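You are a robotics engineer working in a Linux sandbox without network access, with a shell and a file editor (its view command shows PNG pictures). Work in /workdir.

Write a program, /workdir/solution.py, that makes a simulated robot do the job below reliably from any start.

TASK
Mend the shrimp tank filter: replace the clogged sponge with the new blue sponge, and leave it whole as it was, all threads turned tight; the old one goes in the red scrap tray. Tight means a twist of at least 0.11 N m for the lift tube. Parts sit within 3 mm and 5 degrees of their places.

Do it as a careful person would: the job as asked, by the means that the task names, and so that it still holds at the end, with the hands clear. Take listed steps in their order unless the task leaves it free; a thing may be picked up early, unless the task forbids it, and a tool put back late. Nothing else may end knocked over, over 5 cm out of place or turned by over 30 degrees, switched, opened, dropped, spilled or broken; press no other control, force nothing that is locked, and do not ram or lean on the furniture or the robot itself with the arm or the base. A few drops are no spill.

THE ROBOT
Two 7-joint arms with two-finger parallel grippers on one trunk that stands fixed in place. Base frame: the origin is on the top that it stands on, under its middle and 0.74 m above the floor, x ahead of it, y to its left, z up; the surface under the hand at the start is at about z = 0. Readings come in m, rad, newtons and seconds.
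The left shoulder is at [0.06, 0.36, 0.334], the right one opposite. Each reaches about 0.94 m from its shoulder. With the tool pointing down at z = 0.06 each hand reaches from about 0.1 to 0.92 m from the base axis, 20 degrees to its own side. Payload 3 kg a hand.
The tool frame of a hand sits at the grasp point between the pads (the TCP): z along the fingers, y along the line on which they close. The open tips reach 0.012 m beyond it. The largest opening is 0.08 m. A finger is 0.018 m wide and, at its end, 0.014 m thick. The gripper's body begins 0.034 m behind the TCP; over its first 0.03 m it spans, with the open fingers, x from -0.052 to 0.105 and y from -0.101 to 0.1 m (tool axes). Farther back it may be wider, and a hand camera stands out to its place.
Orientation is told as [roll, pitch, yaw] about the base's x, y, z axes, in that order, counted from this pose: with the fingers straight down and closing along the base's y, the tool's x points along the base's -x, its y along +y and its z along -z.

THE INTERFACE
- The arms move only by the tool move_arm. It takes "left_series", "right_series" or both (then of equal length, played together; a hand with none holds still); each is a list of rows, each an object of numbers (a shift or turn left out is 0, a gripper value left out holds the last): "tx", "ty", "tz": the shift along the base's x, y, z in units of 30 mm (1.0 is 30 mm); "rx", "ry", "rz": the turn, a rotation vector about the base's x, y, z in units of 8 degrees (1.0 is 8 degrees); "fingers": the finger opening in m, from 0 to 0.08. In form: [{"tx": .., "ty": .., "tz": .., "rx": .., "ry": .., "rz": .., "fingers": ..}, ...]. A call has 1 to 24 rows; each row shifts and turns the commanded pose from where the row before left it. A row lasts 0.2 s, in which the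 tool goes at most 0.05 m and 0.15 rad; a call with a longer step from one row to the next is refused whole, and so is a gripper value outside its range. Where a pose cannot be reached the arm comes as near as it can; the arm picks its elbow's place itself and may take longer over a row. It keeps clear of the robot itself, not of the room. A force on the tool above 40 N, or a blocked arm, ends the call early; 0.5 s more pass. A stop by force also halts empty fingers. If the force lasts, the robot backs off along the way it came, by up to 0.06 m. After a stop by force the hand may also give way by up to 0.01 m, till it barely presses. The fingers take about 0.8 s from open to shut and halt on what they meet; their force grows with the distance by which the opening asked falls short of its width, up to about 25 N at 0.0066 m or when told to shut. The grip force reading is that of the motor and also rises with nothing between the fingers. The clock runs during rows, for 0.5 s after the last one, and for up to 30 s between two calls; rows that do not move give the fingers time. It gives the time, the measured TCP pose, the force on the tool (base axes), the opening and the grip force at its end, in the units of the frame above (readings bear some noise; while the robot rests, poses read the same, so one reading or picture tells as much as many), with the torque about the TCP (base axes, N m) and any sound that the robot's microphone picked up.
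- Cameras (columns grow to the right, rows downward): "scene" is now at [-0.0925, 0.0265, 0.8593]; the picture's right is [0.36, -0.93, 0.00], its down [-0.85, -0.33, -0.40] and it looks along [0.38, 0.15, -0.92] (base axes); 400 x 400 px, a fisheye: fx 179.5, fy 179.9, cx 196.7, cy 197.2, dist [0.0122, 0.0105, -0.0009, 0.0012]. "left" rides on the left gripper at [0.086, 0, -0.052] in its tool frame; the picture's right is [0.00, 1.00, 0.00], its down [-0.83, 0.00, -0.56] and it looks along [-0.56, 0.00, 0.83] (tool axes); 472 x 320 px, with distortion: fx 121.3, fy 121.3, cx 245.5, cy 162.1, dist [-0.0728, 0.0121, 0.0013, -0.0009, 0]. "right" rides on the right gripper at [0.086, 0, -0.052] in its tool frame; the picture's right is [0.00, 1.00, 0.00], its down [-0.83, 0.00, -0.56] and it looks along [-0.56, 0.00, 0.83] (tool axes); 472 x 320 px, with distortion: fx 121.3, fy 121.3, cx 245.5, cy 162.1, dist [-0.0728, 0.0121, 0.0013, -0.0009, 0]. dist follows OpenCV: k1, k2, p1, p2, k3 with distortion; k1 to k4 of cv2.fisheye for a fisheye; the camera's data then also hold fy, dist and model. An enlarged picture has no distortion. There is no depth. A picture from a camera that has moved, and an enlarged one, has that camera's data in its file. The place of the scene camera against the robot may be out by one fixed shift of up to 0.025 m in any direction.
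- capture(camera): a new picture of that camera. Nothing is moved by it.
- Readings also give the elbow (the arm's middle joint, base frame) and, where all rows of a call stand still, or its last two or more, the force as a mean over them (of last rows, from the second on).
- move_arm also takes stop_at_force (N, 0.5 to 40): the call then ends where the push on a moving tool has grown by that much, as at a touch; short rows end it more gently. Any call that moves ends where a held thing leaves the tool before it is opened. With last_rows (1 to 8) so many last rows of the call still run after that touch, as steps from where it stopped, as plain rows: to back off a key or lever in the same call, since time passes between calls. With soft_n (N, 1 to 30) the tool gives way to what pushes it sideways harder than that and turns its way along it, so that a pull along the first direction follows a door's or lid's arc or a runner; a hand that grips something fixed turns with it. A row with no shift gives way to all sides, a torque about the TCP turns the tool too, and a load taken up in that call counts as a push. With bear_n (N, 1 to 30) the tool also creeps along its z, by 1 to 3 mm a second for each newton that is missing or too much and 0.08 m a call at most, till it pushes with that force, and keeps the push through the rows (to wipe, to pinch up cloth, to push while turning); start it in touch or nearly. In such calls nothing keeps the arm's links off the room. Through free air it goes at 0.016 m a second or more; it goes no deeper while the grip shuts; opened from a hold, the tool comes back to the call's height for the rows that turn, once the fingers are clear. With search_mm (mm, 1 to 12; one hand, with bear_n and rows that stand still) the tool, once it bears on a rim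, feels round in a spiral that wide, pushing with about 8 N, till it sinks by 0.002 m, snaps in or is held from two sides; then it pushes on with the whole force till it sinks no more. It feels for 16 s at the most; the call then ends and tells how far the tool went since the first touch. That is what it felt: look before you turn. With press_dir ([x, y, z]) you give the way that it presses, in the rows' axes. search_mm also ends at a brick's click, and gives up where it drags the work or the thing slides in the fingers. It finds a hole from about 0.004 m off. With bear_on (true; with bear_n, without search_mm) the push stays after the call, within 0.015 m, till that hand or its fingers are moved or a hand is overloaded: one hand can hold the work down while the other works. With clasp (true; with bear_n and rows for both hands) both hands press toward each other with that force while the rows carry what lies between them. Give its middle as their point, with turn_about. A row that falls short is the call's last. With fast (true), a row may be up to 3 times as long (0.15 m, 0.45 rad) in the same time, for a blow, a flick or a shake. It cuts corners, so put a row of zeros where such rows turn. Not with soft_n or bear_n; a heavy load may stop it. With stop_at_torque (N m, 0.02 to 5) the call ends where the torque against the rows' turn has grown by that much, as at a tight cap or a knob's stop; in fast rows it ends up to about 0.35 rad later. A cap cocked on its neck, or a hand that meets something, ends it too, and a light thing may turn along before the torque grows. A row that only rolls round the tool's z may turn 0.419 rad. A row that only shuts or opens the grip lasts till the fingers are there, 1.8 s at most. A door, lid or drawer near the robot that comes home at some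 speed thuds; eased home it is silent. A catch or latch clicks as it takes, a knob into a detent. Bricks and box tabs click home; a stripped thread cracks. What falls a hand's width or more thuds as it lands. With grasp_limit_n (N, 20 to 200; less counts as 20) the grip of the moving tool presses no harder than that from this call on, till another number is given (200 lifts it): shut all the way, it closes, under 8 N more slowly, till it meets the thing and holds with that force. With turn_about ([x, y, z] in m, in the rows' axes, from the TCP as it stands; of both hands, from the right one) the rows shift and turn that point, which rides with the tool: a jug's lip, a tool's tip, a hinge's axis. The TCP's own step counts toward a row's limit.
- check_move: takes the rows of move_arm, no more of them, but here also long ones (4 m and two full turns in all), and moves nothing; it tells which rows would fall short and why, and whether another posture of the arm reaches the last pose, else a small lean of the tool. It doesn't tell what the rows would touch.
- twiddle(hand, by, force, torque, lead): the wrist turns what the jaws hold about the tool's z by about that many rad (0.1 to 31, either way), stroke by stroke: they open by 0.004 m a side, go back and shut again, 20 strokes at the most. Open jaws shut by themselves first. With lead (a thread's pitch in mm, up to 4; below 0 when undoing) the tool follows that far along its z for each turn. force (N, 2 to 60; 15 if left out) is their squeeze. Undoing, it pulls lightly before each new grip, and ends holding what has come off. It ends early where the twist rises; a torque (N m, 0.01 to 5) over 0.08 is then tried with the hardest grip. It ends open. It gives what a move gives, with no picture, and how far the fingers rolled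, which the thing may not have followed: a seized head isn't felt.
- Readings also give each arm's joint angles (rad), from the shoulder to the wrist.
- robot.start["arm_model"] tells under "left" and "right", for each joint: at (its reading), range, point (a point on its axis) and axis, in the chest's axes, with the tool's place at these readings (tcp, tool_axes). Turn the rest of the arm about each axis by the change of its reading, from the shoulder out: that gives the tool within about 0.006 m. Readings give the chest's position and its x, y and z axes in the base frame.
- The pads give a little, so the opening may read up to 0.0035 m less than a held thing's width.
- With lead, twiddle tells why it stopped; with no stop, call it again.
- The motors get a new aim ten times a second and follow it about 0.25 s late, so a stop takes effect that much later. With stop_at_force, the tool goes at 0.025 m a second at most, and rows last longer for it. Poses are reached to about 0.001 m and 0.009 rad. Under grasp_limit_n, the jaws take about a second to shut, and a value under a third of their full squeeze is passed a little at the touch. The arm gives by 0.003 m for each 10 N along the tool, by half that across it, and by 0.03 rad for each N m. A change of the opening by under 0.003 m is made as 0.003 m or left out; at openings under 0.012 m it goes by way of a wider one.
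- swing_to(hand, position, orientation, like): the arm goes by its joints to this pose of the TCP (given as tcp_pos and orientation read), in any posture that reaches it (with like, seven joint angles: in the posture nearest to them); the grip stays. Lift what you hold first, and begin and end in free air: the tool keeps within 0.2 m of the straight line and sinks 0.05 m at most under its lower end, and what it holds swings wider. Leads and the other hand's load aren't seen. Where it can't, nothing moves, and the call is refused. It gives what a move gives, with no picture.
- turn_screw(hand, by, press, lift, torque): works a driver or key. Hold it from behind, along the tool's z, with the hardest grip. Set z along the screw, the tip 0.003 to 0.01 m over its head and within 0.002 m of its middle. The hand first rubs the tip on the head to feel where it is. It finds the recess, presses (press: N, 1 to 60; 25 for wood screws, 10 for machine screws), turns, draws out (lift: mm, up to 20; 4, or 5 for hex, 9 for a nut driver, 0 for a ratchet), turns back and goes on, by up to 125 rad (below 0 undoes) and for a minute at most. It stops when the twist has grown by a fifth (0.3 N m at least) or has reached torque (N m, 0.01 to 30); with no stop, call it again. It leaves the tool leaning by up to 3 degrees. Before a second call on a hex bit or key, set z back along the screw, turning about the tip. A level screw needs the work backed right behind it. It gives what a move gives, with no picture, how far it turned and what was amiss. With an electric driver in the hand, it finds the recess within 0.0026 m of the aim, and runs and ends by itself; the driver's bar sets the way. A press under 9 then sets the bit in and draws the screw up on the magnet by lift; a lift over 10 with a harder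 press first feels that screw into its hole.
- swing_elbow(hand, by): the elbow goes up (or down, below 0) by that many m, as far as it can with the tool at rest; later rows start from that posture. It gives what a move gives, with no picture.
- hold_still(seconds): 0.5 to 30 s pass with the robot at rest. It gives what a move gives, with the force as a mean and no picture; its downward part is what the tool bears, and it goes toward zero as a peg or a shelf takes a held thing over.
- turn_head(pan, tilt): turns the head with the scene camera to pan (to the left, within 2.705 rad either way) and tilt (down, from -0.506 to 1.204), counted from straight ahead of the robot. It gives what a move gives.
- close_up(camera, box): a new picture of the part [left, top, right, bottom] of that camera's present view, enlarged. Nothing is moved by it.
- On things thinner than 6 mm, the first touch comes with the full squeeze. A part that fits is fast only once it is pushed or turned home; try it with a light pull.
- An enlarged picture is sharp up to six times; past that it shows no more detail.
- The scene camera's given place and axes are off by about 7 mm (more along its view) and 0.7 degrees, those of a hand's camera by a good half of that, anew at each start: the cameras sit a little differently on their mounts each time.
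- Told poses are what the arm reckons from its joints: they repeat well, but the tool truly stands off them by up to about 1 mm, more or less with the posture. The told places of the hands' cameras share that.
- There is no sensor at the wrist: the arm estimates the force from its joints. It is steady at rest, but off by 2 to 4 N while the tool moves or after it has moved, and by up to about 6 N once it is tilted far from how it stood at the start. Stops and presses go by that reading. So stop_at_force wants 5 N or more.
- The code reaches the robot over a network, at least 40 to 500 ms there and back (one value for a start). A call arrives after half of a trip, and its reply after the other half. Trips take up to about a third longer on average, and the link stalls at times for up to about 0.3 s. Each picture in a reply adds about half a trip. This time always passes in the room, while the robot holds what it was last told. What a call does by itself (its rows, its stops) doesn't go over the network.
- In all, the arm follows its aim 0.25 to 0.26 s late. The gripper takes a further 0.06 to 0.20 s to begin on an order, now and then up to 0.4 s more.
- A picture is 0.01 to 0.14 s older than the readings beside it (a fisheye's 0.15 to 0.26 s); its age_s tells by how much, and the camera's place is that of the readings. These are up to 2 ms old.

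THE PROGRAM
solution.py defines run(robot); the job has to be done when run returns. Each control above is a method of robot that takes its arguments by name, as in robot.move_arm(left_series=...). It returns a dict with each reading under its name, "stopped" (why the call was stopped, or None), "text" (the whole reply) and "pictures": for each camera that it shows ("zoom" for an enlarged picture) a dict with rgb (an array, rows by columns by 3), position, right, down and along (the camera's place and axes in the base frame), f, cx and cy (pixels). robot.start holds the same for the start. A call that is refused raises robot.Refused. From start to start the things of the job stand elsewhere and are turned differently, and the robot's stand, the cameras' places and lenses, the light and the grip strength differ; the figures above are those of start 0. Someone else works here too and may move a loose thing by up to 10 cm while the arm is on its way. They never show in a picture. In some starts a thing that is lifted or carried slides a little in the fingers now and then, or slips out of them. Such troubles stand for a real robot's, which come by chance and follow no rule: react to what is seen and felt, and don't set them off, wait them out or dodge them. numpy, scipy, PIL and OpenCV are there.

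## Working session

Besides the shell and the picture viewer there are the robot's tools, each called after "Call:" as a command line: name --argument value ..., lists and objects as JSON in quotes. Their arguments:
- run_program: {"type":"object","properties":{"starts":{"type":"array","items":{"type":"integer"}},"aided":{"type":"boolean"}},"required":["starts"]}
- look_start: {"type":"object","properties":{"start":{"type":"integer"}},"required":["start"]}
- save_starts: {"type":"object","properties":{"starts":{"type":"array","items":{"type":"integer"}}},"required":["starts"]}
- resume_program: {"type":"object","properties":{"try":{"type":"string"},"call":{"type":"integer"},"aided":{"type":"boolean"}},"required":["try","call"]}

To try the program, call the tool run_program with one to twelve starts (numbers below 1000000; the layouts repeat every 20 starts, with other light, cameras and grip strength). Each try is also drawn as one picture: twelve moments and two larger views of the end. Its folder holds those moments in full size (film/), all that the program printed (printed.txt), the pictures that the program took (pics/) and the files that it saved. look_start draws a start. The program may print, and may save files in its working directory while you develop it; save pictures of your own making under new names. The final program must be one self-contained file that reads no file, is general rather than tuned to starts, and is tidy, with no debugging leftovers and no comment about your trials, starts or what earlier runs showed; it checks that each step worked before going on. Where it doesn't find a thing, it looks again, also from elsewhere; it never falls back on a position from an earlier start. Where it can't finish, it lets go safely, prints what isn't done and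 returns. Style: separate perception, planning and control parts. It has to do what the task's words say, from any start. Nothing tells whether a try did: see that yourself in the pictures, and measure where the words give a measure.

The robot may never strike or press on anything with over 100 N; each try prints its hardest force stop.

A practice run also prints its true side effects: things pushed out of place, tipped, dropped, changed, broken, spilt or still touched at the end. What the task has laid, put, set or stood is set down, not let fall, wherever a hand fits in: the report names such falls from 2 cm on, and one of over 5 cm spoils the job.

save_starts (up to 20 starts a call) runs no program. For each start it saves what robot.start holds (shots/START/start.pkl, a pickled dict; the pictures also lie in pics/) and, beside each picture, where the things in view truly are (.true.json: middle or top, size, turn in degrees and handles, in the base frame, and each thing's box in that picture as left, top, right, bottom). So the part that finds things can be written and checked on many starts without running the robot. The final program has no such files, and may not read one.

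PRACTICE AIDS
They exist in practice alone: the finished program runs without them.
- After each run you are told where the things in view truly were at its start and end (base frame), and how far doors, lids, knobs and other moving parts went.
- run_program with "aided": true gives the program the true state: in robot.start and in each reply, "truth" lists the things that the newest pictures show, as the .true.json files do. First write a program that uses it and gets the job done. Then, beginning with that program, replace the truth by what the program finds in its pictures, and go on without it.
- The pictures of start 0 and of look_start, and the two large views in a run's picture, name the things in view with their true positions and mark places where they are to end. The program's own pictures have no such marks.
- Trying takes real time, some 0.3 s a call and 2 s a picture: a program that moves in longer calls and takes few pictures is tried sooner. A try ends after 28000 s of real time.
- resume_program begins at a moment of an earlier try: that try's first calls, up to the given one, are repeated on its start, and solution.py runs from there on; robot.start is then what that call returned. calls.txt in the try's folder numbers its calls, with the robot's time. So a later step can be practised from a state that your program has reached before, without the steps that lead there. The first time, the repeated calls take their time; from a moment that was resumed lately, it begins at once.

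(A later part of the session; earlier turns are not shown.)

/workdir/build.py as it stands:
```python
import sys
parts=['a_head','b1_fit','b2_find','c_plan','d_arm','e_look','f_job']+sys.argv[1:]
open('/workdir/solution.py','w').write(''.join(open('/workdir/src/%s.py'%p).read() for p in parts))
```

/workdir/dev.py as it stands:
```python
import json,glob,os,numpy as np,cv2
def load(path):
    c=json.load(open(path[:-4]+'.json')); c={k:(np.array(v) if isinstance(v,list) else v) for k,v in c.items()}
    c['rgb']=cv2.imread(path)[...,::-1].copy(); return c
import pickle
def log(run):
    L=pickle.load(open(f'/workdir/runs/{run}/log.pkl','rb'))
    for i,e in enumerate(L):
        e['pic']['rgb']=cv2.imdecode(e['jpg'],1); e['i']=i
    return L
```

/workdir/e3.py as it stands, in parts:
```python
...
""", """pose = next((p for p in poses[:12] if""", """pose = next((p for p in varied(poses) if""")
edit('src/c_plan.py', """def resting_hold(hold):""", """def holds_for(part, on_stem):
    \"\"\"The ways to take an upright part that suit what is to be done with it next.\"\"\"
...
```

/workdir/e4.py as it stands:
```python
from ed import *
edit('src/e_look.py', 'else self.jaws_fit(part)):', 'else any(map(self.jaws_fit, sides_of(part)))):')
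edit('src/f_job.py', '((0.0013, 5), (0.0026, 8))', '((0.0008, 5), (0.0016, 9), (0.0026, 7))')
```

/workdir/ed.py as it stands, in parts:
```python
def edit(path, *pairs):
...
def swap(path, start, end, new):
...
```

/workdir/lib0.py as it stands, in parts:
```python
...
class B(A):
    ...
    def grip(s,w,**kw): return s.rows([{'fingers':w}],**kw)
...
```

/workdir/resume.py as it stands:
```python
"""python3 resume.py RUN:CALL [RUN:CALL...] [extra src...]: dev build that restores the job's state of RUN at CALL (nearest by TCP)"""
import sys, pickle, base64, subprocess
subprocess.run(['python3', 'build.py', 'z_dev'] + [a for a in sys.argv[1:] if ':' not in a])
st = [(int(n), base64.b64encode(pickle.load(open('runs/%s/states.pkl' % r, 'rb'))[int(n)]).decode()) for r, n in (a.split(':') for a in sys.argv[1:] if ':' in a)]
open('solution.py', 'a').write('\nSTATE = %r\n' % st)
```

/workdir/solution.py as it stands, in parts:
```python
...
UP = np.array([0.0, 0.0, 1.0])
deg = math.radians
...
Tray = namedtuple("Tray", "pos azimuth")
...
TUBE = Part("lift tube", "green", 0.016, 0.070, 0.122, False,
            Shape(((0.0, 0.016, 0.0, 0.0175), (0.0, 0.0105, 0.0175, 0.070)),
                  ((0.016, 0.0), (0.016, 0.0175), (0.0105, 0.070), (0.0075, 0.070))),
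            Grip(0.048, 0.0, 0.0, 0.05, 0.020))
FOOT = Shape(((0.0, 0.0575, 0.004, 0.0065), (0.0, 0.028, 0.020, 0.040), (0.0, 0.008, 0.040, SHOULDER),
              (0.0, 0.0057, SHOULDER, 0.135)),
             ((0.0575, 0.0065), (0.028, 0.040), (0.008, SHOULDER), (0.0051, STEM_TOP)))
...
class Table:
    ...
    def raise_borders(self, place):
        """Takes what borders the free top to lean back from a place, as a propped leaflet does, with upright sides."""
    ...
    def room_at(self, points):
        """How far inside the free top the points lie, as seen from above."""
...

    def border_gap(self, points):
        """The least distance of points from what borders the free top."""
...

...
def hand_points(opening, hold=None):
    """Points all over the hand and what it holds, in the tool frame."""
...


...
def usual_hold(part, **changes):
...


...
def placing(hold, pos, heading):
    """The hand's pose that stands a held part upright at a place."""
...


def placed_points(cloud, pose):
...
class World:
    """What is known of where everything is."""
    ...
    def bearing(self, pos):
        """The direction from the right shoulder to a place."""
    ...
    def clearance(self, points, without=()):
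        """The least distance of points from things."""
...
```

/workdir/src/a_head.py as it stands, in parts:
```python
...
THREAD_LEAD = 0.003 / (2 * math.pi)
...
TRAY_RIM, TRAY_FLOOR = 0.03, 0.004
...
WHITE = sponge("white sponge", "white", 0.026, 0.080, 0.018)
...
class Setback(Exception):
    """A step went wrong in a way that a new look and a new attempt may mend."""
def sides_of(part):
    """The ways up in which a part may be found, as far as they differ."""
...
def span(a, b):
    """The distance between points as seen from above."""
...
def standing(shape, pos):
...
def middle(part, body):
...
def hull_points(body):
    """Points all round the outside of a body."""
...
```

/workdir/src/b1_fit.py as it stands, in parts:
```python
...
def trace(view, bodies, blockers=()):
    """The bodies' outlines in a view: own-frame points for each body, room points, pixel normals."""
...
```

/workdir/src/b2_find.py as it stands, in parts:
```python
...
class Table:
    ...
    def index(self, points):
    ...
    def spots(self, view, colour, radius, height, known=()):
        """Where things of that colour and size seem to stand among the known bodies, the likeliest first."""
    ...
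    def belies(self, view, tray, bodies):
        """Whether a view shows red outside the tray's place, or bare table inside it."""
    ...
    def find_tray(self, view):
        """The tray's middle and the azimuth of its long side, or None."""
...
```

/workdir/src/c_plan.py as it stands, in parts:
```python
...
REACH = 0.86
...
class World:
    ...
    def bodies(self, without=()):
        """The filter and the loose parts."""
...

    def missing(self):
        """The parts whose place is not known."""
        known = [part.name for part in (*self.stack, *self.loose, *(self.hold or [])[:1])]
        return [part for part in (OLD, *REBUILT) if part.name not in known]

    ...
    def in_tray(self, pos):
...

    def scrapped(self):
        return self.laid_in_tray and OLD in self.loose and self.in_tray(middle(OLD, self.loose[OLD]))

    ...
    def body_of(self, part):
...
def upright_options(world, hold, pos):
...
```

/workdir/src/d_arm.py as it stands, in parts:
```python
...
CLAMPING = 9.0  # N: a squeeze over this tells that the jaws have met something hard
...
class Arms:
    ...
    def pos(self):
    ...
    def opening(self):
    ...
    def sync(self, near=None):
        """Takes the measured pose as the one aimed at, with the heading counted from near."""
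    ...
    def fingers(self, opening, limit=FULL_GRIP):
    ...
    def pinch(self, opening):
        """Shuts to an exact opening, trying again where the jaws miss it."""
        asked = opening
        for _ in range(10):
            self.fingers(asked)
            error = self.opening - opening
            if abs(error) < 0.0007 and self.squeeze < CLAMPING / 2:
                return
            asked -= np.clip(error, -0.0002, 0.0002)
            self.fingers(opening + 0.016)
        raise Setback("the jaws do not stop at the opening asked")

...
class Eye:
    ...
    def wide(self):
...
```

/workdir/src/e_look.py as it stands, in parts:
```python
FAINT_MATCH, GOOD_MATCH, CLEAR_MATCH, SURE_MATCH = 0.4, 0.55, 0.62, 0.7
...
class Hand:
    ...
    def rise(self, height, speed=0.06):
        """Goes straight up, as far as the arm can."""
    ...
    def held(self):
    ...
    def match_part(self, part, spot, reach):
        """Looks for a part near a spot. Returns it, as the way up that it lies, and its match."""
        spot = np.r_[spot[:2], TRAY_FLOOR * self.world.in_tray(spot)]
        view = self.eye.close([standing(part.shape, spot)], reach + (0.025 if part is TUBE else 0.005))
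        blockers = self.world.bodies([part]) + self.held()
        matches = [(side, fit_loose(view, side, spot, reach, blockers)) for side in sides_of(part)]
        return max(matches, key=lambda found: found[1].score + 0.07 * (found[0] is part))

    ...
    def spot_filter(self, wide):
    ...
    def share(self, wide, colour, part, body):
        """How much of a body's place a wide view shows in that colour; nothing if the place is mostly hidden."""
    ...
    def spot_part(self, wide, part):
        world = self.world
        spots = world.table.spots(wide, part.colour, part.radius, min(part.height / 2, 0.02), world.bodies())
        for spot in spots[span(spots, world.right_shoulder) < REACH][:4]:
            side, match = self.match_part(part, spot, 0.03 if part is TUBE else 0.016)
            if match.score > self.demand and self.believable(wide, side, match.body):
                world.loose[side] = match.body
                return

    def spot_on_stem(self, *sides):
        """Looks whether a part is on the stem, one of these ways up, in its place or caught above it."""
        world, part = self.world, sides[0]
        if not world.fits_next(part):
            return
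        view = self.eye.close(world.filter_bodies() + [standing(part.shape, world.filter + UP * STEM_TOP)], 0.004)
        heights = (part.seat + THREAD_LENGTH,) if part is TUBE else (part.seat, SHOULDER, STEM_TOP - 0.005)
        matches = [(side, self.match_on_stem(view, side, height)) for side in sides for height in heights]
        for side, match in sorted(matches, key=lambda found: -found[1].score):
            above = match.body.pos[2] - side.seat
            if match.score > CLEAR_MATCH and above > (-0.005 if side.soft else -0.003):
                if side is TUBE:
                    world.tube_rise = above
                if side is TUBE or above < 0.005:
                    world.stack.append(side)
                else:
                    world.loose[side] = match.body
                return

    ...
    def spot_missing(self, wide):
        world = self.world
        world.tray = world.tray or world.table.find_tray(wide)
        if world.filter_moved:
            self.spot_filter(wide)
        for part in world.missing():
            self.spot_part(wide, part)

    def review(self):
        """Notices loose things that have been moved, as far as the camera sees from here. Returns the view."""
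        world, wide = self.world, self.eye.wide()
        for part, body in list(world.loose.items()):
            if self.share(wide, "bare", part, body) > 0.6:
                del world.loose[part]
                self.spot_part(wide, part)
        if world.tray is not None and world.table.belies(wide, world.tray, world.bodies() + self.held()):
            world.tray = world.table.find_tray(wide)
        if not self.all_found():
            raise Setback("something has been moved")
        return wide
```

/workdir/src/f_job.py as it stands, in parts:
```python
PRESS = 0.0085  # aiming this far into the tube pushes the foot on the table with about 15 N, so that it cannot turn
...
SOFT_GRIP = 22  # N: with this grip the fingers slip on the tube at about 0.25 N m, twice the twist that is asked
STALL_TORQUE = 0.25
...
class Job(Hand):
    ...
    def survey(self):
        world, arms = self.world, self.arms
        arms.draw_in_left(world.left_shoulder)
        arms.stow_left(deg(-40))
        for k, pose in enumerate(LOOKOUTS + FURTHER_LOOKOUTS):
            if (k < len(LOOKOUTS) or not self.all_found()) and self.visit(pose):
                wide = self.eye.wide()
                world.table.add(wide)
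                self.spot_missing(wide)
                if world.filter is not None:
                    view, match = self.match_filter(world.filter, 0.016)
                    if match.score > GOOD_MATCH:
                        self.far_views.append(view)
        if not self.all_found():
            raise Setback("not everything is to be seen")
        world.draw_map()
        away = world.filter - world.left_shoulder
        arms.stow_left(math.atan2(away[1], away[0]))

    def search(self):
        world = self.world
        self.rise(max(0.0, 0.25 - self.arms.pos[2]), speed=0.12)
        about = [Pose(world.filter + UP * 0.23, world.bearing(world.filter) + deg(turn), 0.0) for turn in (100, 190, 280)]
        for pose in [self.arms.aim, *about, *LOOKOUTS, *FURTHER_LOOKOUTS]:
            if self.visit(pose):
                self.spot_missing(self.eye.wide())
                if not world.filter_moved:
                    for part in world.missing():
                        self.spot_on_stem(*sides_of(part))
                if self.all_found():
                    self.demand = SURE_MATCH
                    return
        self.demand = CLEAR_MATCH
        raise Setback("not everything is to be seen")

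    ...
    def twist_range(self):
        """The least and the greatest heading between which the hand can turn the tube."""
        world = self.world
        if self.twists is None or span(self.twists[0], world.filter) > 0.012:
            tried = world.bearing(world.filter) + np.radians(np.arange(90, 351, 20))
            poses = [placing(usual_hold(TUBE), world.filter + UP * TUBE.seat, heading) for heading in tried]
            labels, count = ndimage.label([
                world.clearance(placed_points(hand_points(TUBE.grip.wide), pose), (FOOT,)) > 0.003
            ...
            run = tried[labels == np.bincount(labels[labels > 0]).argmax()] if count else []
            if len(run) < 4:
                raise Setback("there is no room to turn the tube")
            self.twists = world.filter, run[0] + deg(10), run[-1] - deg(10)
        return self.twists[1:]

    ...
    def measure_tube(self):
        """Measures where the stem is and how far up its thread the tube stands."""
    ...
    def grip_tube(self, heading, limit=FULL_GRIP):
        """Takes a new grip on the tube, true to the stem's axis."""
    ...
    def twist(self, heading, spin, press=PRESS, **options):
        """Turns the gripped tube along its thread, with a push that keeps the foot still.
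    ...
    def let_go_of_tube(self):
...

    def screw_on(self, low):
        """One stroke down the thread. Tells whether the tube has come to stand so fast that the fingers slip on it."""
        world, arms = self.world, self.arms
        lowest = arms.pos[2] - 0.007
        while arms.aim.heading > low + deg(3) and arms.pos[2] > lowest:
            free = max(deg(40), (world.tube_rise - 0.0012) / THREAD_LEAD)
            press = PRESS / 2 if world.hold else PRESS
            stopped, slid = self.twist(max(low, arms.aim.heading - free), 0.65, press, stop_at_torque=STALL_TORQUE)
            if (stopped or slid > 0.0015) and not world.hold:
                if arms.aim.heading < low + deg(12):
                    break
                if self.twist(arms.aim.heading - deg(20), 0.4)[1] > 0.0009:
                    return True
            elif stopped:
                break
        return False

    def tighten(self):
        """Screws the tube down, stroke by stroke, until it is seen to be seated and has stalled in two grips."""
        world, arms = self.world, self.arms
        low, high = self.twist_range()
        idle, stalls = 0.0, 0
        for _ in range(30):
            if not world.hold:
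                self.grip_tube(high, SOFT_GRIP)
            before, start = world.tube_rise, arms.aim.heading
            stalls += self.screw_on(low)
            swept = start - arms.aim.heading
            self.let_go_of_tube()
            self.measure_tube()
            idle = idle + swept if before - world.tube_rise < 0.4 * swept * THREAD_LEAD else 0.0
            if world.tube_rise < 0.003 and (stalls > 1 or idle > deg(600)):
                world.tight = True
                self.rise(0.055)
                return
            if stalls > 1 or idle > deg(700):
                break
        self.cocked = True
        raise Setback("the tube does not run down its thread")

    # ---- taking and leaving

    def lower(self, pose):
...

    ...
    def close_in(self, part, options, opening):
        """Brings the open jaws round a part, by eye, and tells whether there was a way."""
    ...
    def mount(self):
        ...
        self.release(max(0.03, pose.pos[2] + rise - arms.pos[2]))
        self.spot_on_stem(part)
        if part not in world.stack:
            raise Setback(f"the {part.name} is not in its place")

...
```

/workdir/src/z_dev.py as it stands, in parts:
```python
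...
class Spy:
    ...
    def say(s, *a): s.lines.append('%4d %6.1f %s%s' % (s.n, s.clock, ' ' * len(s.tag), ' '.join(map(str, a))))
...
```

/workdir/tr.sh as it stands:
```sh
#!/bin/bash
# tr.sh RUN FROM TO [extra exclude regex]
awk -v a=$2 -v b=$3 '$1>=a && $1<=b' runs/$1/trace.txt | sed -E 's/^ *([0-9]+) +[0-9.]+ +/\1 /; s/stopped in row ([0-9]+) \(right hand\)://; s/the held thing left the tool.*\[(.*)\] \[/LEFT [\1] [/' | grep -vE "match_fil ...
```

```bash
cd /workdir && cat > t_map.py <<'E'
import pickle, zlib, sys
from solution import *
from dev import log
run=sys.argv[1]
sts=pickle.load(open(f'runs/{run}/states.pkl','rb')); ims=[]
for n in sorted(sts)[1:3]:
    st = pickle.loads(zlib.decompress(sts[n]))
    w = World(st['start']); vars(w).update(st['w']); w.tray = Tray(*st['tray']); w.table.room = room = st['room']/1000; w.table.raise_borders(w.filter)
    def old(p): return np.maximum((p[:, 2] + 2 * w.table.room_at(p)) / math.sqrt(5), p[:, 2] - 0.28).min()
    P=[placed_points(hand_points(TUBE.grip.wide),placing(usual_hold(TUBE), w.filter + UP * TUBE.seat, w.bearing(w.filter)+deg(a))) for a in range(90,351,20)]
    print(' '.join('%d/%d/%d'%(1000*old(p),1000*w.table.border_gap(p),1000*w.clearance(p,(FOOT,))) for p in P))
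    h=(w.table.storeys<0).sum(0); im=cv2.applyColorMap((h*9).astype('u1'),cv2.COLORMAP_JET); im[st['bare']&(room>0)]=(90,90,90); im[st['bare']&(room<0)]//=2
    im=cv2.resize(im,None,fx=3,fy=3,interpolation=0); p=w.filter; cv2.circle(im,(int((p[1]+0.6)/0.005*3), int((p[0]+0.1)/0.005*3)),34,(255,255,255),1); ims.append(im[::-1,::-1][:,:500])
W=[e for e in log(run) if e['pic'].get('dist') is not None][:3]
top=np.hstack(ims); bot=np.hstack([e['pic']['rgb'][...,::-1] for e in W]); top=np.pad(top,((0,0),(0,bot.shape[1]-top.shape[1]),(0,0)))
cv2.imwrite('m.png',np.vstack([top,bot]))
E
python3 t_map.py 037_start76
```

```text
85/108/-5 107/124/11 95/105/-3 78/94/-5 78/92/-8 95/101/-1 116/126/15 134/136/31 132/138/38 131/140/25 122/130/11 95/105/-3 78/94/-5 78/92/-8
85/101/-3 104/119/14 86/100/0 78/90/-3 81/92/-5 93/101/0 113/124/17 132/136/33 132/136/40 132/141/28 122/130/14 86/100/0 78/90/-3 81/92/-5
```

View /workdir/m.png

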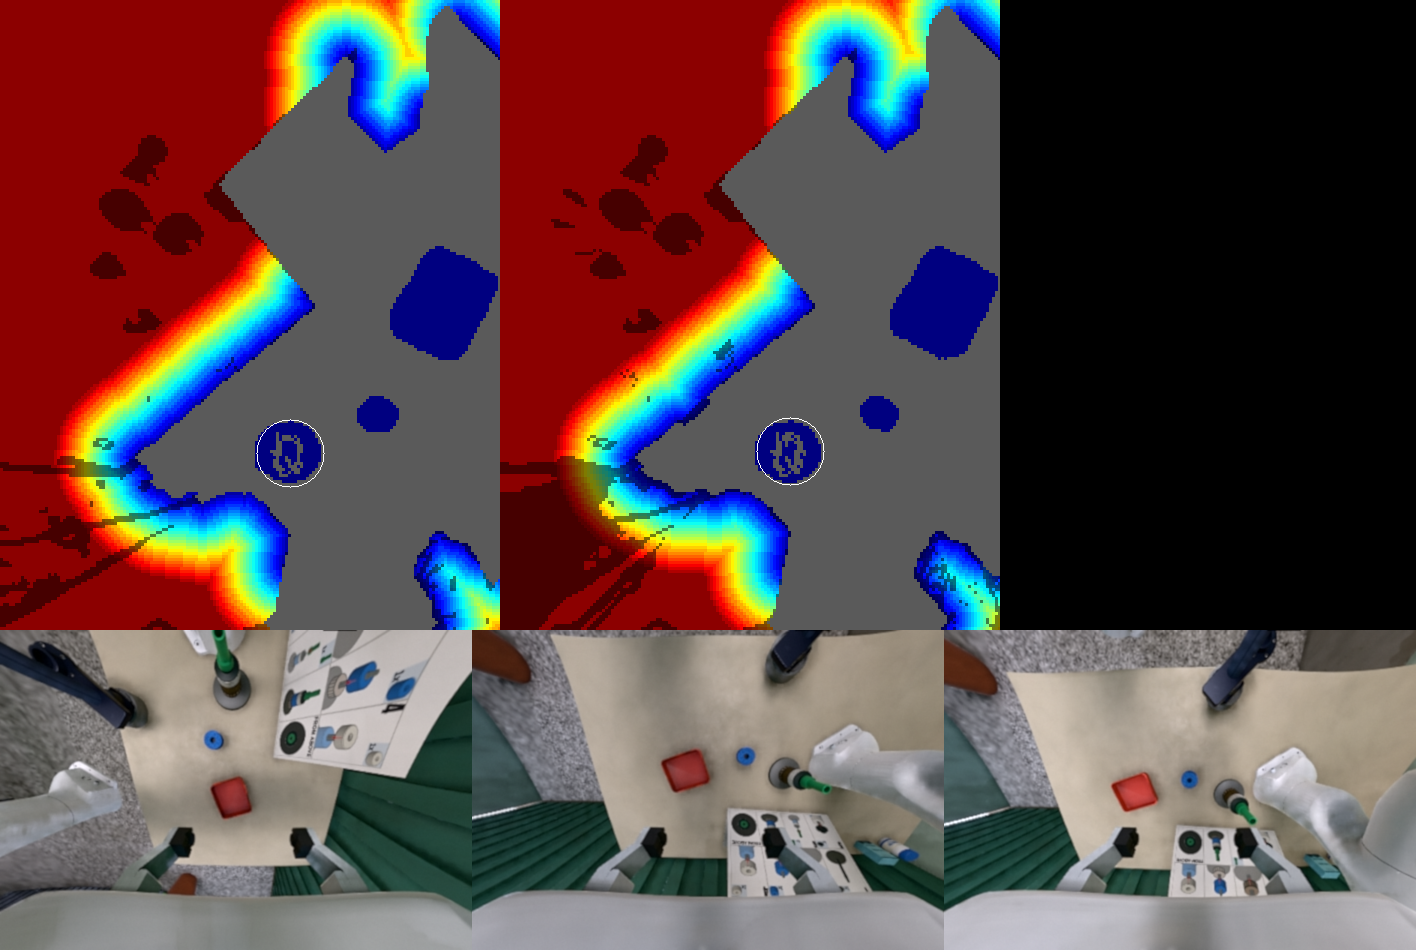

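```bash
cd /workdir && cat > t_stall.py <<'E'
import glob,re
for f in sorted(glob.glob('runs/02[367]_*/trace.txt')+glob.glob('runs/03[27]_*/trace.txt')):
    lines=open(f).read().split('\n'); 
    k=[i for i,l in enumerate(lines) if '== mount lift tube' in l]
    if not k: continue
    tw=[]; foot=tube=None; out=[]; head=None; pend=None
    for l in lines[k[-1]:]:
        m=re.search(r'check_filter ferr .* y(-?\d+)',l)
        if m: nf=int(m[1])
        m=re.search(r'twist (\w+) slid (\S+) head (-?\d+)',l)
        if m: tw.append((m[1]=='True',float(m[2]),int(m[3])))
        m=re.search(r'screw_on (\w+)',l)
        if m: pend=m[1]
        m=re.search(r'measure_tube rise (\S+) \[\[.*\] y(-?\d+)',l)
        if m:
            nt=int(m[2])
            if tw and tube is not None:
                rel=(-(nt-tube)+(nf-foot)+20)%360-20
                if float(m[1])<0.0015: out.append(' '.join('%s%.1f'%('*' if s else '',d) for s,d,h in tw)+' %s r%d f%d'%(pend[0],rel,(nf-foot+180)%360-180))
            tw=[]; tube,foot=nt,nf
    print(f[5:16],' | '.join(out))
E
python3 t_stall.py
```

```text
023_start40 *0.2 0.1 -0.0 F r240 f0 | 0.2 0.1 0.3 *0.1 0.1 0.2 3.6 F r203 f1 | *2.0 3.4 T r0 f2
023_start41 *0.1 0.2 0.3 0.5 0.3 2.1 0.2 1.0 F r240 f1 | 1.1 2.4 3.1 T r71 f-3
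023_start44 0.2 0.4 0.1 0.2 1.6 3.0 T r192 f0
023_start45 0.3 0.2 0.2 0.2 0.2 0.1 F r237 f0 | 1.1 1.6 1.5 T r67 f-2
023_start48 0.1 0.1 0.1 0.1 0.4 0.2 F r241 f0 | 0.5 1.1 *1.1 0.9 T r72 f2
026_start51 0.5 0.1 F r239 f0 | 0.1 0.5 0.1 0.1 -0.1 0.6 F r241 f0 | *0.9 0.3 *2.6 1.4 T r71 f-1 | *2.7 2.5 T r1 f1
027_start55 0.4 F r240 f0 | 0.5 0.2 0.2 0.1 0.2 0.3 F r240 f0 | -0.1 *0.7 1.3 T r67 f-1 | *2.7 2.0 T r0 f2
027_start57 *0.2 0.0 0.7 F r242 f1 | 0.1 0.2 0.2 0.3 0.4 0.2 F r240 f0 | 0.8 *2.7 1.6 T r72 f0 | *2.9 4.0 T r0 f1
027_start58 0.6 F r239 f0 | 0.4 0.2 *0.0 0.1 0.3 0.2 *0.2 0.0 F r248 f0 | 0.5 *1.3 0.7 0.9 *2.2 3.4 T r52 f-12 | *1.2 1.7 T r0 f1 | *3.4 3.0 T r0 f0
027_start59 -0.2 0.1 0.3 0.1 -0.1 0.3 F r240 f0 | 0.5 *1.2 0.9 T r72 f-2 | *1.4 1.2 T r0 f1
027_start60 *0.3 -0.1 0.1 F r238 f0 | 0.4 0.5 *0.2 -0.3 0.3 *0.8 1.5 T r203 f-1 | 3.4 1.5 T r0 f-1
027_start62 0.3 1.7 1.9 T r103 f0 | 0.2 0.4 1.6 3.5 T r111 f-2
027_start63 0.2 0.2 *0.1 0.1 0.1 *0.3 1.4 T r185 f0 | 3.1 1.9 T r1 f0
032_start64 0.1 0.6 0.2 *0.2 0.4 -0.1 *2.1 F r228 f0 | 4.3 2.6 T r0 f-1 | 4.0 2.6 T r0 f-2
032_start65 0.1 0.0 F r239 f0 | 0.1 -0.0 0.3 -0.3 0.2 0.5 F r242 f0 | 0.5 1.2 *0.8 1.3 T r72 f1 | *1.3 3.0 T r-1 f1
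032_start66 
032_start67 0.1 0.5 0.2 -0.2 0.7 *0.3 -0.5 F r245 f2 | 1.1 *1.2 0.4 *1.6 0.8 *1.2 0.7 F r51 f4 | *2.6 2.4 T r1 f4 | *2.9 3.3 T r-1 f0
032_start68 0.1 0.3 0.1 0.2 0.3 0.2 F r240 f0 | 0.4 1.8 2.7 T r72 f-1 | *2.9 1.8 T r0 f1
032_start70 0.2 0.1 F r239 f-1 | 0.1 0.2 0.1 1.6 2.5 T r152 f0 | *2.5 2.0 T r0 f-1
032_start71 *0.4 0.0 -0.0 0.2 F r239 f0 | -0.1 0.4 0.1 -0.1 0.2 -0.0 F r238 f-1 | 0.2 1.5 *1.2 0.3 *1.3 -0.3 *0.9 0.6 F r69 f-10 | *0.8 1.4 T r0 f2 | *3.1 1.5 T r0 f-2
037_start72 0.6 0.0 F r241 f0 | -0.0 0.2 0.4 0.1 0.8 *1.2 0.7 0.6 F r191 f-2 | *2.1 0.7 2.4 0.7 2.1 2.5 T r-1 f-17 | *2.0 1.6 T r1 f0
037_start73 0.3 0.3 *0.1 0.1 0.3 0.1 0.2 F r240 f1 | *2.2 2.0 T r27 f2 | *4.3 3.7 T r0 f0
037_start74 -0.1 0.3 0.1 0.3 0.4 -0.0 F r238 f0 | 0.3 *1.2 1.9 T r73 f1 | *4.6 3.1 T r-1 f-1
037_start75 0.2 0.2 0.1 -0.1 0.1 0.4 F r240 f0 | 0.1 1.2 *1.5 1.2 T r68 f2 | *3.5 2.1 T r0 f0
037_start78 0.1 -0.0 -0.0 0.4 0.2 0.3 F r239 f0 | 0.2 *1.1 1.7 T r71 f-1 | *2.3 2.2 T r0 f2
037_start79 *0.3 -0.1 0.1 *0.1 F r232 f0 | -0.0 0.1 *0.1 -0.1 -0.2 *1.0 1.8 T r180 f0 | *2.4 1.0 T r-1 f0
```

```bash
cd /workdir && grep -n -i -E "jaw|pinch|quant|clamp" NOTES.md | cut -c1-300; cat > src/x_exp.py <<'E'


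def PREPARE(spy, job):
    w, a = job.world, job.arms
    out = []
    def sweep(tag, start):
        row = []
        for asked in np.arange(0.0500, 0.0531, 0.0003):
            a.fingers(start); o0 = a.opening
            r = spy.move_arm(right_series=[{"fingers": float(asked)}]); a.reading = r
            row.append('%.1f>%.1f/%.0f%s' % (1000 * asked, 1000 * a.opening, a.squeeze, '*' if r['stopped'] else ''))
            if r['stopped']: a.reading = spy.hold_still(seconds=0.8); a.sync()
        spy.say('EXP', tag, start, ' '.join(row))
    sweep('air', 0.0666); sweep('air', 0.08)
    body = w.body_of(WHITE)
    job.close_in(WHITE, upright_options(w, usual_hold(WHITE), body.pos), 0.08)
    for s in (0.0666, 0.0666, 0.08, 0.060, 0.056): sweep('on', s)
    raise RuntimeError('end')
E
python3 resume.py 037_start77:151 x_exp && python3 -c "import solution"
```

```text
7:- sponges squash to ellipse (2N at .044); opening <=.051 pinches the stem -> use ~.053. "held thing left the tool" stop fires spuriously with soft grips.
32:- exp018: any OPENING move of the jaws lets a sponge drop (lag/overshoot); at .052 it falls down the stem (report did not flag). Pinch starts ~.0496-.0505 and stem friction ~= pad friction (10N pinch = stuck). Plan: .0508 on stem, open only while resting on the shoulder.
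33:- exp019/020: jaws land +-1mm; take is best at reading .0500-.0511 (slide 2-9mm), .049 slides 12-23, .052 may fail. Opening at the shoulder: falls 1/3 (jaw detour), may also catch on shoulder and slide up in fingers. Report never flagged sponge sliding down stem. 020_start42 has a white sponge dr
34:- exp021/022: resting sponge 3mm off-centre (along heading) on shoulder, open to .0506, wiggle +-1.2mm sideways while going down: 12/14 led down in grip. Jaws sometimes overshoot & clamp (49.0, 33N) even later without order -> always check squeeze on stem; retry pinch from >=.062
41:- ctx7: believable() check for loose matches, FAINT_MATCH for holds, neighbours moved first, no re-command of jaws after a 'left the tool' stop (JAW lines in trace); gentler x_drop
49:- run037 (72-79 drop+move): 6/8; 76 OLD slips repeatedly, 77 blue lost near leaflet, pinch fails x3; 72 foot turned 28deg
```

Call:
resume_program --try "037_start77" --call 151 --aided true

```text
start 77: the program ran to its end; ended at 433 s after 199 calls; force stops 0; side effects: filter fine is still touched; picture: runs/038_start77/film.png
truly, at the start (base frame, m): sponge filter foot middle [0.272, 0.189, 0.068], turned 13.0 degrees; filter stone basket middle [0.272, 0.189, 0.032], turned 13.0 degrees; blue sponge middle [0.327, -0.006, 0.018], turned 128.0 degrees; white sponge middle [0.272, 0.189, 0.093], turned 13.0 degrees; filter top plate middle [0.272, 0.189, 0.114], turned 13.0 degrees; lift tube middle [0.272, 0.189, 0.157], turned 13.0 degrees; clogged sponge middle [0.272, 0.189, 0.062], turned 13.0 degrees; filter scrap top [0.541, 0.192, 0.004], turned 40.0 degrees; sponge filter leaflet middle [0.393, 0.463, 0.133], turned -44.0 degrees; red scrap tray middle [0.541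, 0.192, 0.015], turned 40.0 degrees
truly, at the end (base frame, m): sponge filter foot middle [0.272, 0.188, 0.068], turned 13.0 degrees; filter stone basket middle [0.272, 0.189, 0.032], turned 5.0 degrees; blue sponge middle [0.327, -0.006, 0.018], turned 128.0 degrees; white sponge middle [0.272, 0.188, 0.093], turned -178.0 degrees; filter top plate middle [0.401, -0.104, 0.008], turned -19.0 degrees; lift tube middle [0.466, 0.045, 0.035], turned -144.0 degrees; clogged sponge middle [0.273, 0.189, 0.062], turned -151.0 degrees; filter scrap top [0.541, 0.192, 0.004], turned 40.0 degrees; red scrap tray middle [0.541, 0.192, 0.015], turned 40.0 degrees; sponge filter leaflet middle [0.393, 0.463, 0.133], turned -44.0 degrees
undone ['the clogged sponge is not in the scrap tray', 'the blue sponge is not in its place', 'the top plate is not in its place', 'the lift tube is not in its place', 'the lift tube is not tightened over the new sponge'] | CRASH ack (most recent call last):
  File "so
```

```bash
cd /workdir && grep EXP runs/038_start77/trace.txt; grep -h JAW runs/037_start77/trace.txt | awk '{print $1, $(NF-2), $(NF-1), $NF}' | tr '\n' ';'; echo; for r in runs/027_* runs/032_* runs/037_*; do echo -n "${r#runs/}: "; grep -h "JAW \[" $r/trace.txt | sed -E 's/.*\] //' | awk '{printf "%.1f/%.0f ", $1*1000,$2}'; echo; done
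```

```text
 174  211.5  EXP air 0.0666 50.0>49.8/0 50.3>49.8/0 50.6>50.8/0 50.9>50.8/0 51.2>50.8/0 51.5>52.0/0 51.8>52.0/0 52.1>52.0/0 52.4>52.0/0 52.7>52.8/0 53.0>52.8/0
 196  238.9  EXP air 0.08 50.0>49.8/0 50.3>49.8/0 50.6>50.8/0 50.9>50.8/0 51.2>50.8/0 51.5>52.0/0 51.8>52.0/0 52.1>52.0/0 52.4>52.0/0 52.7>52.8/0 53.0>52.8/0
 235  288.0  EXP on 0.0666 50.0>49.2/20* 50.3>49.2/19* 50.6>49.2/2* 50.9>48.8/17* 51.2>51.6/2 51.5>52.2/3 51.8>48.8/15* 52.1>52.4/2 52.4>52.4/1 52.7>52.6/3* 53.0>52.2/1*
 263  322.2  EXP on 0.0666 50.0>50.8/2 50.3>49.6/5* 50.6>49.2/19* 50.9>49.6/19* 51.2>49.4/17* 51.5>52.0/2 51.8>49.2/15* 52.1>52.8/2 52.4>49.2/14* 52.7>53.6/3 53.0>54.0/4
 290  357.9  EXP on 0.08 50.0>49.4/4* 50.3>51.4/3 50.6>49.2/17* 50.9>49.0/17* 51.2>51.6/1 51.5>49.0/16* 51.8>49.0/15* 52.1>52.6/2 52.4>52.8/2 52.7>52.4/2 53.0>53.6/2
 318  391.7  EXP on 0.06 50.0>48.8/19* 50.3>50.8/2 50.6>50.0/4* 50.9>49.6/18* 51.2>51.8/1 51.5>49.6/18* 51.8>50.8/2* 52.1>49.8/16* 52.4>52.8/2 52.7>53.2/2 53.0>53.6/2
 350  432.9  EXP on 0.056 50.0>49.8/21 50.3>50.0/2* 50.6>50.0/5* 50.9>49.8/19* 51.2>49.8/18* 51.5>50.2/2* 51.8>49.8/16* 52.1>49.8/16* 52.4>50.8/1* 52.7>49.8/15* 53.0>49.8/14*
161 0.0492 17.6 stopped;162 None 0.0492 17.6;165 None 0.049 16.7;168 None 0.0488 16.6;176 None 0.0488 16.4;182 None 0.05 19.2;187 None 0.05 18.3;202 0.05 20.2 stopped;203 None 0.05 20.5;206 None 0.0498 19.5;209 None 0.0498 18.7;214 None 0.0498 18.8;221 None 0.0498 19.3;224 None 0.0498 18.9;239 0.0498 20.1 stopped;240 None 0.0498 19.3;243 None 0.0498 20.2;246 None 0.0498 19.6;251 None 0.0498 18.5;256 None 0.0498 18.7;261 None 0.0496 18.8;276 0.0496 18.5 stopped;277 None 0.0496 19.3;285 None 0.046 0.1;316 0.0502 5.0 stopped;317 None 0.0502 4.4;323 None 0.0468 2.4;379 None 0.0444 2.9;
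027_start55: 50.0/0 49.8/0 50.0/0 49.1/35 50.0/3 44.1/3 49.1/34 49.1/33 49.1/33 49.6/6 49.5/6 44.2/5 45.5/0 44.9/3 44.1/2 50.7/2 46.2/2 50.5/1 49.8/0 
027_start57: 50.0/0 49.7/0 49.8/0 51.5/2 51.4/2 51.4/3 50.4/2 46.3/2 51.2/2 46.6/4 46.0/0 47.4/4 47.0/3 51.0/0 47.3/3 50.2/23 50.0/0 
027_start58: 50.0/0 50.0/0 51.0/2 46.6/2 49.6/25 51.2/1 46.1/3 46.7/2 46.1/0 47.3/4 51.0/1 46.7/2 51.0/1 50.3/0 49.8/0 
027_start59: 49.9/0 50.2/0 50.7/2 39.8/8 50.7/1 46.0/4 47.1/3 49.9/21 46.8/2 45.5/0 46.8/3 51.0/1 49.7/0 50.2/0 50.2/0 
027_start60: 50.2/0 50.2/0 49.0/27 49.0/26 51.3/1 41.0/2 49.4/27 49.8/7 50.9/1 46.0/3 46.7/2 50.5/2 46.7/2 50.9/1 50.5/0 50.5/0 50.5/0 50.5/0 50.2/0 50.2/0 
027_start61: 50.0/0 50.0/0 49.7/2 51.1/2 44.3/4 49.7/3 51.1/2 43.6/2 50.8/0 44.3/4 46.8/3 46.1/0 
027_start62: 50.0/0 49.9/0 50.9/7 49.9/7 50.0/1 45.2/3 49.1/3 49.1/2 49.3/2 51.1/2 46.1/6 50.2/12 50.2/7 50.4/4 44.6/3 46.4/2 50.6/1 46.1/2 50.6/4 49.9/0 50.0/0 50.0/0 50.0/0 
027_start63: 50.0/0 50.0/0 50.0/0 49.7/6 51.3/2 38.9/8 49.7/3 51.3/1 44.6/4 45.9/0 44.0/5 46.7/2 50.8/2 46.2/2 50.5/1 49.7/0 
032_start64: 51.2/2 51.0/2 50.4/1 50.7/2 
032_start65: 51.4/1 51.1/1 51.1/1 50.6/1 
032_start66: 51.2/2 51.0/2 50.6/1 50.8/2 
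032_start67: 50.8/1 49.5/38 50.6/1 48.5/34 
032_start68: 50.2/2 50.6/1 50.6/2 50.6/0 50.6/1 
032_start69: 51.2/2 50.8/2 
032_start70: 50.8/1 50.2/2 50.8/0 50.8/2 
032_start71: 50.7/2 50.3/1 50.3/20 51.1/0 
037_start72: 49.6/4 49.9/32 49.6/6 50.9/1 49.3/30 
037_start73: 51.5/2 51.5/2 51.8/2 51.1/1 50.8/1 
037_start74: 51.2/2 49.4/22 51.2/3 51.0/2 51.0/0 
037_start75: 51.0/2 49.2/25 51.0/1 51.0/1 
037_start76: 49.6/21 51.4/2 50.4/0 50.4/0 50.4/0 50.4/0 50.4/0 50.4/0 50.4/0 50.4/0 
037_start77: 49.2/18 50.0/20 49.8/20 49.6/18 50.2/5 
037_start78: 50.2/3 50.2/4 50.2/30 50.8/2 
037_start79: 50.4/10 50.1/10 50.7/1 50.4/1 
```

```bash
cd /workdir && python3 - <<'E'
from ed import edit, swap
edit('src/d_arm.py',
'''        """Shuts to an exact opening, trying again where the jaws miss it."""
        asked = opening
        for _ in range(10):
            self.fingers(asked)
            error = self.opening - opening
            if abs(error) < 0.0007 and self.squeeze < CLAMPING / 2:
''','''        """Shuts lightly to an exact opening. Where the jaws miss it, it tries again and asks less of them."""
        asked = opening
        for tolerance in np.linspace(0.0007, 0.002, 12):
            self.fingers(asked)
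            error = self.opening - opening
            if abs(error) < tolerance and self.squeeze < CLAMPING / 2:
''')
swap('src/e_look.py','    def review(self):','        return wide','''    def revise(self, wide):
        """Corrects the places of loose things that a wide view belies, and tells whether there were any."""
        world, before = self.world, self.world.places()
        for part, body in list(world.loose.items()):
            if self.share(wide, "bare", part, body) > 0.6:
                del world.loose[part]
                self.spot_part(wide, part)
        if world.tray is not None and world.table.belies(wide, world.tray, world.bodies() + self.held()):
            world.tray = world.table.find_tray(wide)
        after = world.places()
        return any(name not in after or span(after[name], place) > 0.005 for name, place in before.items())

    def review(self):
        if self.revise(self.eye.wide()):
            raise Setback("something has been moved")
@@@''')
t=open('src/e_look.py').read(); t=t[:t.index('@@@')]; open('src/e_look.py','w').write(t)
edit('src/e_look.py',
'''    def spot_on_stem(self, *sides):
        """Looks whether a part is on the stem, one of these ways up, in its place or caught above it."""
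''','''    def spot_on_stem(self, sides, wide=None):
        """Looks whether a part is on the stem, one of these ways up, in its place or caught above it.

        With a wide view, its colour has to show there too.
        """
''',
'''            if match.score > CLEAR_MATCH and above > (-0.005 if side.soft else -0.003):
''','''            coloured = wide is None or self.share(wide, side.colour, side, match.body) > 0.3
            if match.score > CLEAR_MATCH and coloured and above > (-0.005 if side.soft else -0.003):
''')
edit('src/c_plan.py','''    def missing(self):''','''    def places(self):
        """Where the loose things are, by their names."""
        places = {part.name: middle(part, body) for part, body in self.loose.items()}
        return places if self.tray is None else {"tray": self.tray.pos, **places}

    def missing(self):''')
edit('src/f_job.py',
'''                self.spot_missing(self.eye.wide())
                if not world.filter_moved:
                    for part in world.missing():
                        self.spot_on_stem(*sides_of(part))
''','''                wide = self.eye.wide()
                self.revise(wide)
                self.spot_missing(wide)
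                if not world.filter_moved:
                    for part in world.missing():
                        self.spot_on_stem(sides_of(part), wide)
''',
'''        self.demand = CLEAR_MATCH
''','''        self.demand, world.filter_moved = CLEAR_MATCH, True
''',
'''        self.spot_on_stem(part)
''','''        self.spot_on_stem([part])
''',
'np.radians(np.arange(90, 351, 20))','np.radians(np.arange(95, 346, 10))',
'''            if len(run) < 4:''','''            if len(run) < 5:''',
'run[0] + deg(10), run[-1] - deg(10)','run[0] + deg(5), run[-1] - deg(5)')
swap('src/f_job.py','    def screw_on(self, low):','    # ---- taking and leaving','''    def screw_on(self, low):
        """One stroke down the thread.

        Tells whether the tube has come to stand so fast that the fingers slip on it, and whether it did so at once.
        """
        world, arms = self.world, self.arms
        lowest, slips = arms.pos[2] - 0.007, []
        while arms.aim.heading > low + deg(3) and arms.pos[2] > lowest:
            free = max(deg(40), (world.tube_rise - 0.0012) / THREAD_LEAD)
            press = PRESS / 2 if world.hold else PRESS
            stopped, slid = self.twist(max(low, arms.aim.heading - free), 0.65, press, stop_at_torque=STALL_TORQUE)
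            slips.append(slid > (0.0007 if stopped else 0.0015))
            if (stopped or slips[-1]) and not world.hold:
                if sum(slips) > 1:
                    return True, slips[0]
                if arms.aim.heading < low + deg(15):
                    break
                if self.twist(arms.aim.heading - deg(20), 0.4)[1] > 0.0009:
                    return True, slips[0]
            elif stopped:
                break
        return False, False

    def tighten(self):
        """Screws the tube down, stroke by stroke, until it is seen to be seated and a new grip turns it no further."""
        world, arms = self.world, self.arms
        low, high = self.twist_range()
        idle, stalls = 0.0, 0
        for _ in range(8 + math.ceil(deg(2500) / (high - low))):
            if not world.hold:
                self.grip_tube(high, SOFT_GRIP)
            before, start = world.tube_rise, arms.aim.heading
            stalled, at_once = self.screw_on(low)
            stalls += stalled
            swept = start - arms.aim.heading
            self.let_go_of_tube()
            self.measure_tube()
            idle = idle + swept if before - world.tube_rise < 0.4 * swept * THREAD_LEAD else 0.0
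            fast = (at_once and stalls > 1) or stalls > 3
            if world.tube_rise < 0.003 and (fast or idle > deg(600)):
                world.tight = True
                self.rise(0.055)
                return
            if fast or idle > deg(700):
                break
        self.cocked = True
        raise Setback("the tube does not run down its thread")

''')
E
grep -n "review()" src/*.py; sed -n '/def revise/,$p' src/e_look.py; sed -n '/    def tighten/,/def lower/p' src/f_job.py | tail -8; cat ed.py; ./tr.sh 037_start79 228 250
```

```text
src/f_job.py:318:        self.review()
src/f_job.py:412:        self.review()
src/f_job.py:494:        self.review()
src/f_job.py:524:        self.review()
    def revise(self, wide):
        """Corrects the places of loose things that a wide view belies, and tells whether there were any."""
        world, before = self.world, self.world.places()
        for part, body in list(world.loose.items()):
            if self.share(wide, "bare", part, body) > 0.6:
                del world.loose[part]
                self.spot_part(wide, part)
        if world.tray is not None and world.table.belies(wide, world.tray, world.bodies() + self.held()):
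            world.tray = world.table.find_tray(wide)
        after = world.places()
        return any(name not in after or span(after[name], place) > 0.005 for name, place in before.items())

    def review(self):
        if self.revise(self.eye.wide()):
            raise Setback("something has been moved")
            if fast or idle > deg(700):
                break
        self.cocked = True
        raise Setback("the tube does not run down its thread")

    # ---- taking and leaving

    def lower(self, pose):
def edit(path, *pairs):
    s = open(path).read()
    for a, b in zip(pairs[::2], pairs[1::2]):
        assert s.count(a) == 1, (path, s.count(a), a)
        s = s.replace(a, b)
    open(path, 'w').write(s)
def swap(path, start, end, new):
    s = open(path).read()
    i = s.index(start); j = s.index(end, i + 1) if end else len(s)
    open(path, 'w').write(s[:i] + new + s[j:])
228 check_hold clogged sponge d[ 0.3  0.  -0.1] tilt 44.9 op 0.0512 f1.4 err [-0.2  0.4  0.1] tilt 0/0
230 check_hold clogged sponge d[-0.3  0.  -0.9] tilt 44.9 op 0.0512 f1.0 err [ 1.2 -0.5 -1. ] tilt 0/1
232 STOP move_arm {}  LEFT [0.2014, 0.2341, 0.1519] [-0.2, 1.0, -0.7]
233 check_hold clogged sponge d[ 0.4  0.  -8.7] tilt 44.9 op 0.0465 f3.6 err [ 0.6 -0.1  1.2] tilt 0/1
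235 check_hold clogged sponge d[ -0.6   0.  -10.7] tilt 44.9 op 0.0465 f3.3 err [ 0.9 -0.5 -1.2] tilt 0/1
237 check_hold clogged sponge d[ -0.4   0.  -11.1] tilt 44.9 op 0.0465 f2.6 err [ 1.  -0.4 -1.9] tilt 0/1
238 check_hold clogged sponge d[ -0.4   0.  -11.4] tilt 44.9 op 0.0465 f2.6 err [ 1.  -0.4 -2.2] tilt 0/1
238 == MOVED tray [89.9 -3.3  0. ]
238 == scrap clogged sponge
242 approach rel 90 tilt 45 at [556.2   6.8  36.4]
244 check_hold clogged sponge d[ -0.1   0.  -14.3] tilt 44.9 op 0.0465 f2.8 err [ 0.4  0.3 -0.5] tilt 0/1
246 STOP move_arm {'stop_at_force': 8}  the force on the tool changed by as muc [0.5569, 0.0059, 0.0574] [-0.1, 0.4, -0.4]
246 !! Setback('the clogged sponge met something on its way down')
246 == back_off clogged sponge
247 check_hold clogged sponge d[ 0.5  0.  -5.6] tilt 44.9 op 0.0465 f3.3 err [ 0.8 -1.3 -1.2] tilt 0/1
247 == scrap clogged sponge
250 approach rel 90 tilt 45 at [469.5   8.9  30.6]
```

```bash
cd /workdir && python3 - <<'E'
from ed import edit, swap
edit('src/f_job.py','''        self.demand, world.filter_moved = CLEAR_MATCH, True
''','''        self.demand = CLEAR_MATCH
''')
edit('src/e_look.py','''        if world.filter_moved:
            self.spot_filter(wide)''','''        if world.filter_moved or self.demand < SURE_MATCH:
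            self.spot_filter(wide)''',
'''        spot = np.r_[spot[:2], TRAY_FLOOR * self.world.in_tray(spot)]
''','''        spot = self.world.floor_under(spot, part)
''',
'''        for spot in spots[span(spots, world.right_shoulder) < REACH][:4]:
''','''        perches = [world.floor_under(body.pos, part) for body in world.loose.values()]
        perches = [spot for spot in perches if self.share(wide, part.colour, part, standing(part.shape, spot)) > 0.3]
        for spot in [*spots[span(spots, world.right_shoulder) < REACH][:4], *perches]:
''')
edit('src/c_plan.py','''    def scrapped(self):''','''    def floor_under(self, pos, part):
        """Where a part would rest under a place: on the table, in the tray or on top of another part."""
        tops = [hull_points(body)[:, 2].max() for other, body in self.loose.items()
                if other is not part and span(middle(other, body), pos) < 0.02]
        return np.r_[pos[:2], max([TRAY_FLOOR * self.in_tray(pos), *tops])]

    def scrapped(self):''')
E
python3 resume.py 037_start76:391 037_start77:438 && python3 -c "import solution"
```

```text
(no output)
```

Call:
resume_program --try "037_start76" --call 391 --aided true

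```text
start 76: the program ran to its end; ended at 1065 s after 560 calls; force stops 0; side effects: none; picture: runs/039_start76/film.png
truly, at the start (base frame, m): sponge filter foot middle [0.196, 0.266, 0.068], turned -75.0 degrees; filter stone basket middle [0.196, 0.266, 0.032], turned -75.0 degrees; blue sponge middle [0.258, 0.12, 0.018], turned 140.0 degrees; filter top plate middle [0.196, 0.266, 0.114], turned -75.0 degrees; lift tube middle [0.196, 0.266, 0.157], turned -75.0 degrees; clogged sponge middle [0.196, 0.266, 0.062], turned -75.0 degrees; filter scrap top [0.435, 0.015, 0.004], turned -28.0 degrees; sponge filter leaflet middle [0.371, 0.442, 0.133], turned -50.0 degrees; red scrap tray middle [0.435, 0.015, 0.015], turned -28.0 degrees
truly, at the end (base frame, m): 
undone [] | mount@570:the lift tube has slipped from the
```

Call:
resume_program --try "037_start77" --call 438 --aided true

```text
start 77: the program ran to its end; ended at 960 s after 369 calls; force stops 0; side effects: none; picture: runs/040_start77/film.png
truly, at the start (base frame, m): sponge filter foot middle [0.272, 0.189, 0.068], turned 13.0 degrees; filter stone basket middle [0.272, 0.189, 0.032], turned 13.0 degrees; blue sponge middle [0.327, -0.006, 0.018], turned 128.0 degrees; white sponge middle [0.272, 0.189, 0.093], turned 13.0 degrees; filter top plate middle [0.272, 0.189, 0.114], turned 13.0 degrees; lift tube middle [0.272, 0.189, 0.157], turned 13.0 degrees; clogged sponge middle [0.272, 0.189, 0.062], turned 13.0 degrees; filter scrap top [0.541, 0.192, 0.004], turned 40.0 degrees; sponge filter leaflet middle [0.393, 0.463, 0.133], turned -44.0 degrees; red scrap tray middle [0.541, 0.192, 0.015], turned 40.0 degrees
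truly, at the end (base frame, m): sponge filter foot middle [0.272, 0.18, 0.068], turned 16.0 degrees; filter stone basket middle [0.273, 0.18, 0.032], turned 16.0 degrees; blue sponge middle [0.272, 0.179, 0.062], turned -97.0 degrees; white sponge middle [0.273, 0.18, 0.093], turned 19.0 degrees; filter top plate middle [0.273, 0.18, 0.114], turned 13.0 degrees; lift tube middle [0.272, 0.18, 0.157], turned -64.0 degrees; clogged sponge middle [0.535, 0.195, 0.022], turned 35.0 degrees; filter scrap top [0.527, 0.202, 0.004], turned 43.0 degrees; red scrap tray middle [0.527, 0.202, 0.015], turned 43.0 degrees; sponge filter leaflet middle [0.393, 0.463, 0.133], turned -44.0 degrees
undone [] | search@484:not everything is to be seen | take@570:something has been moved
```

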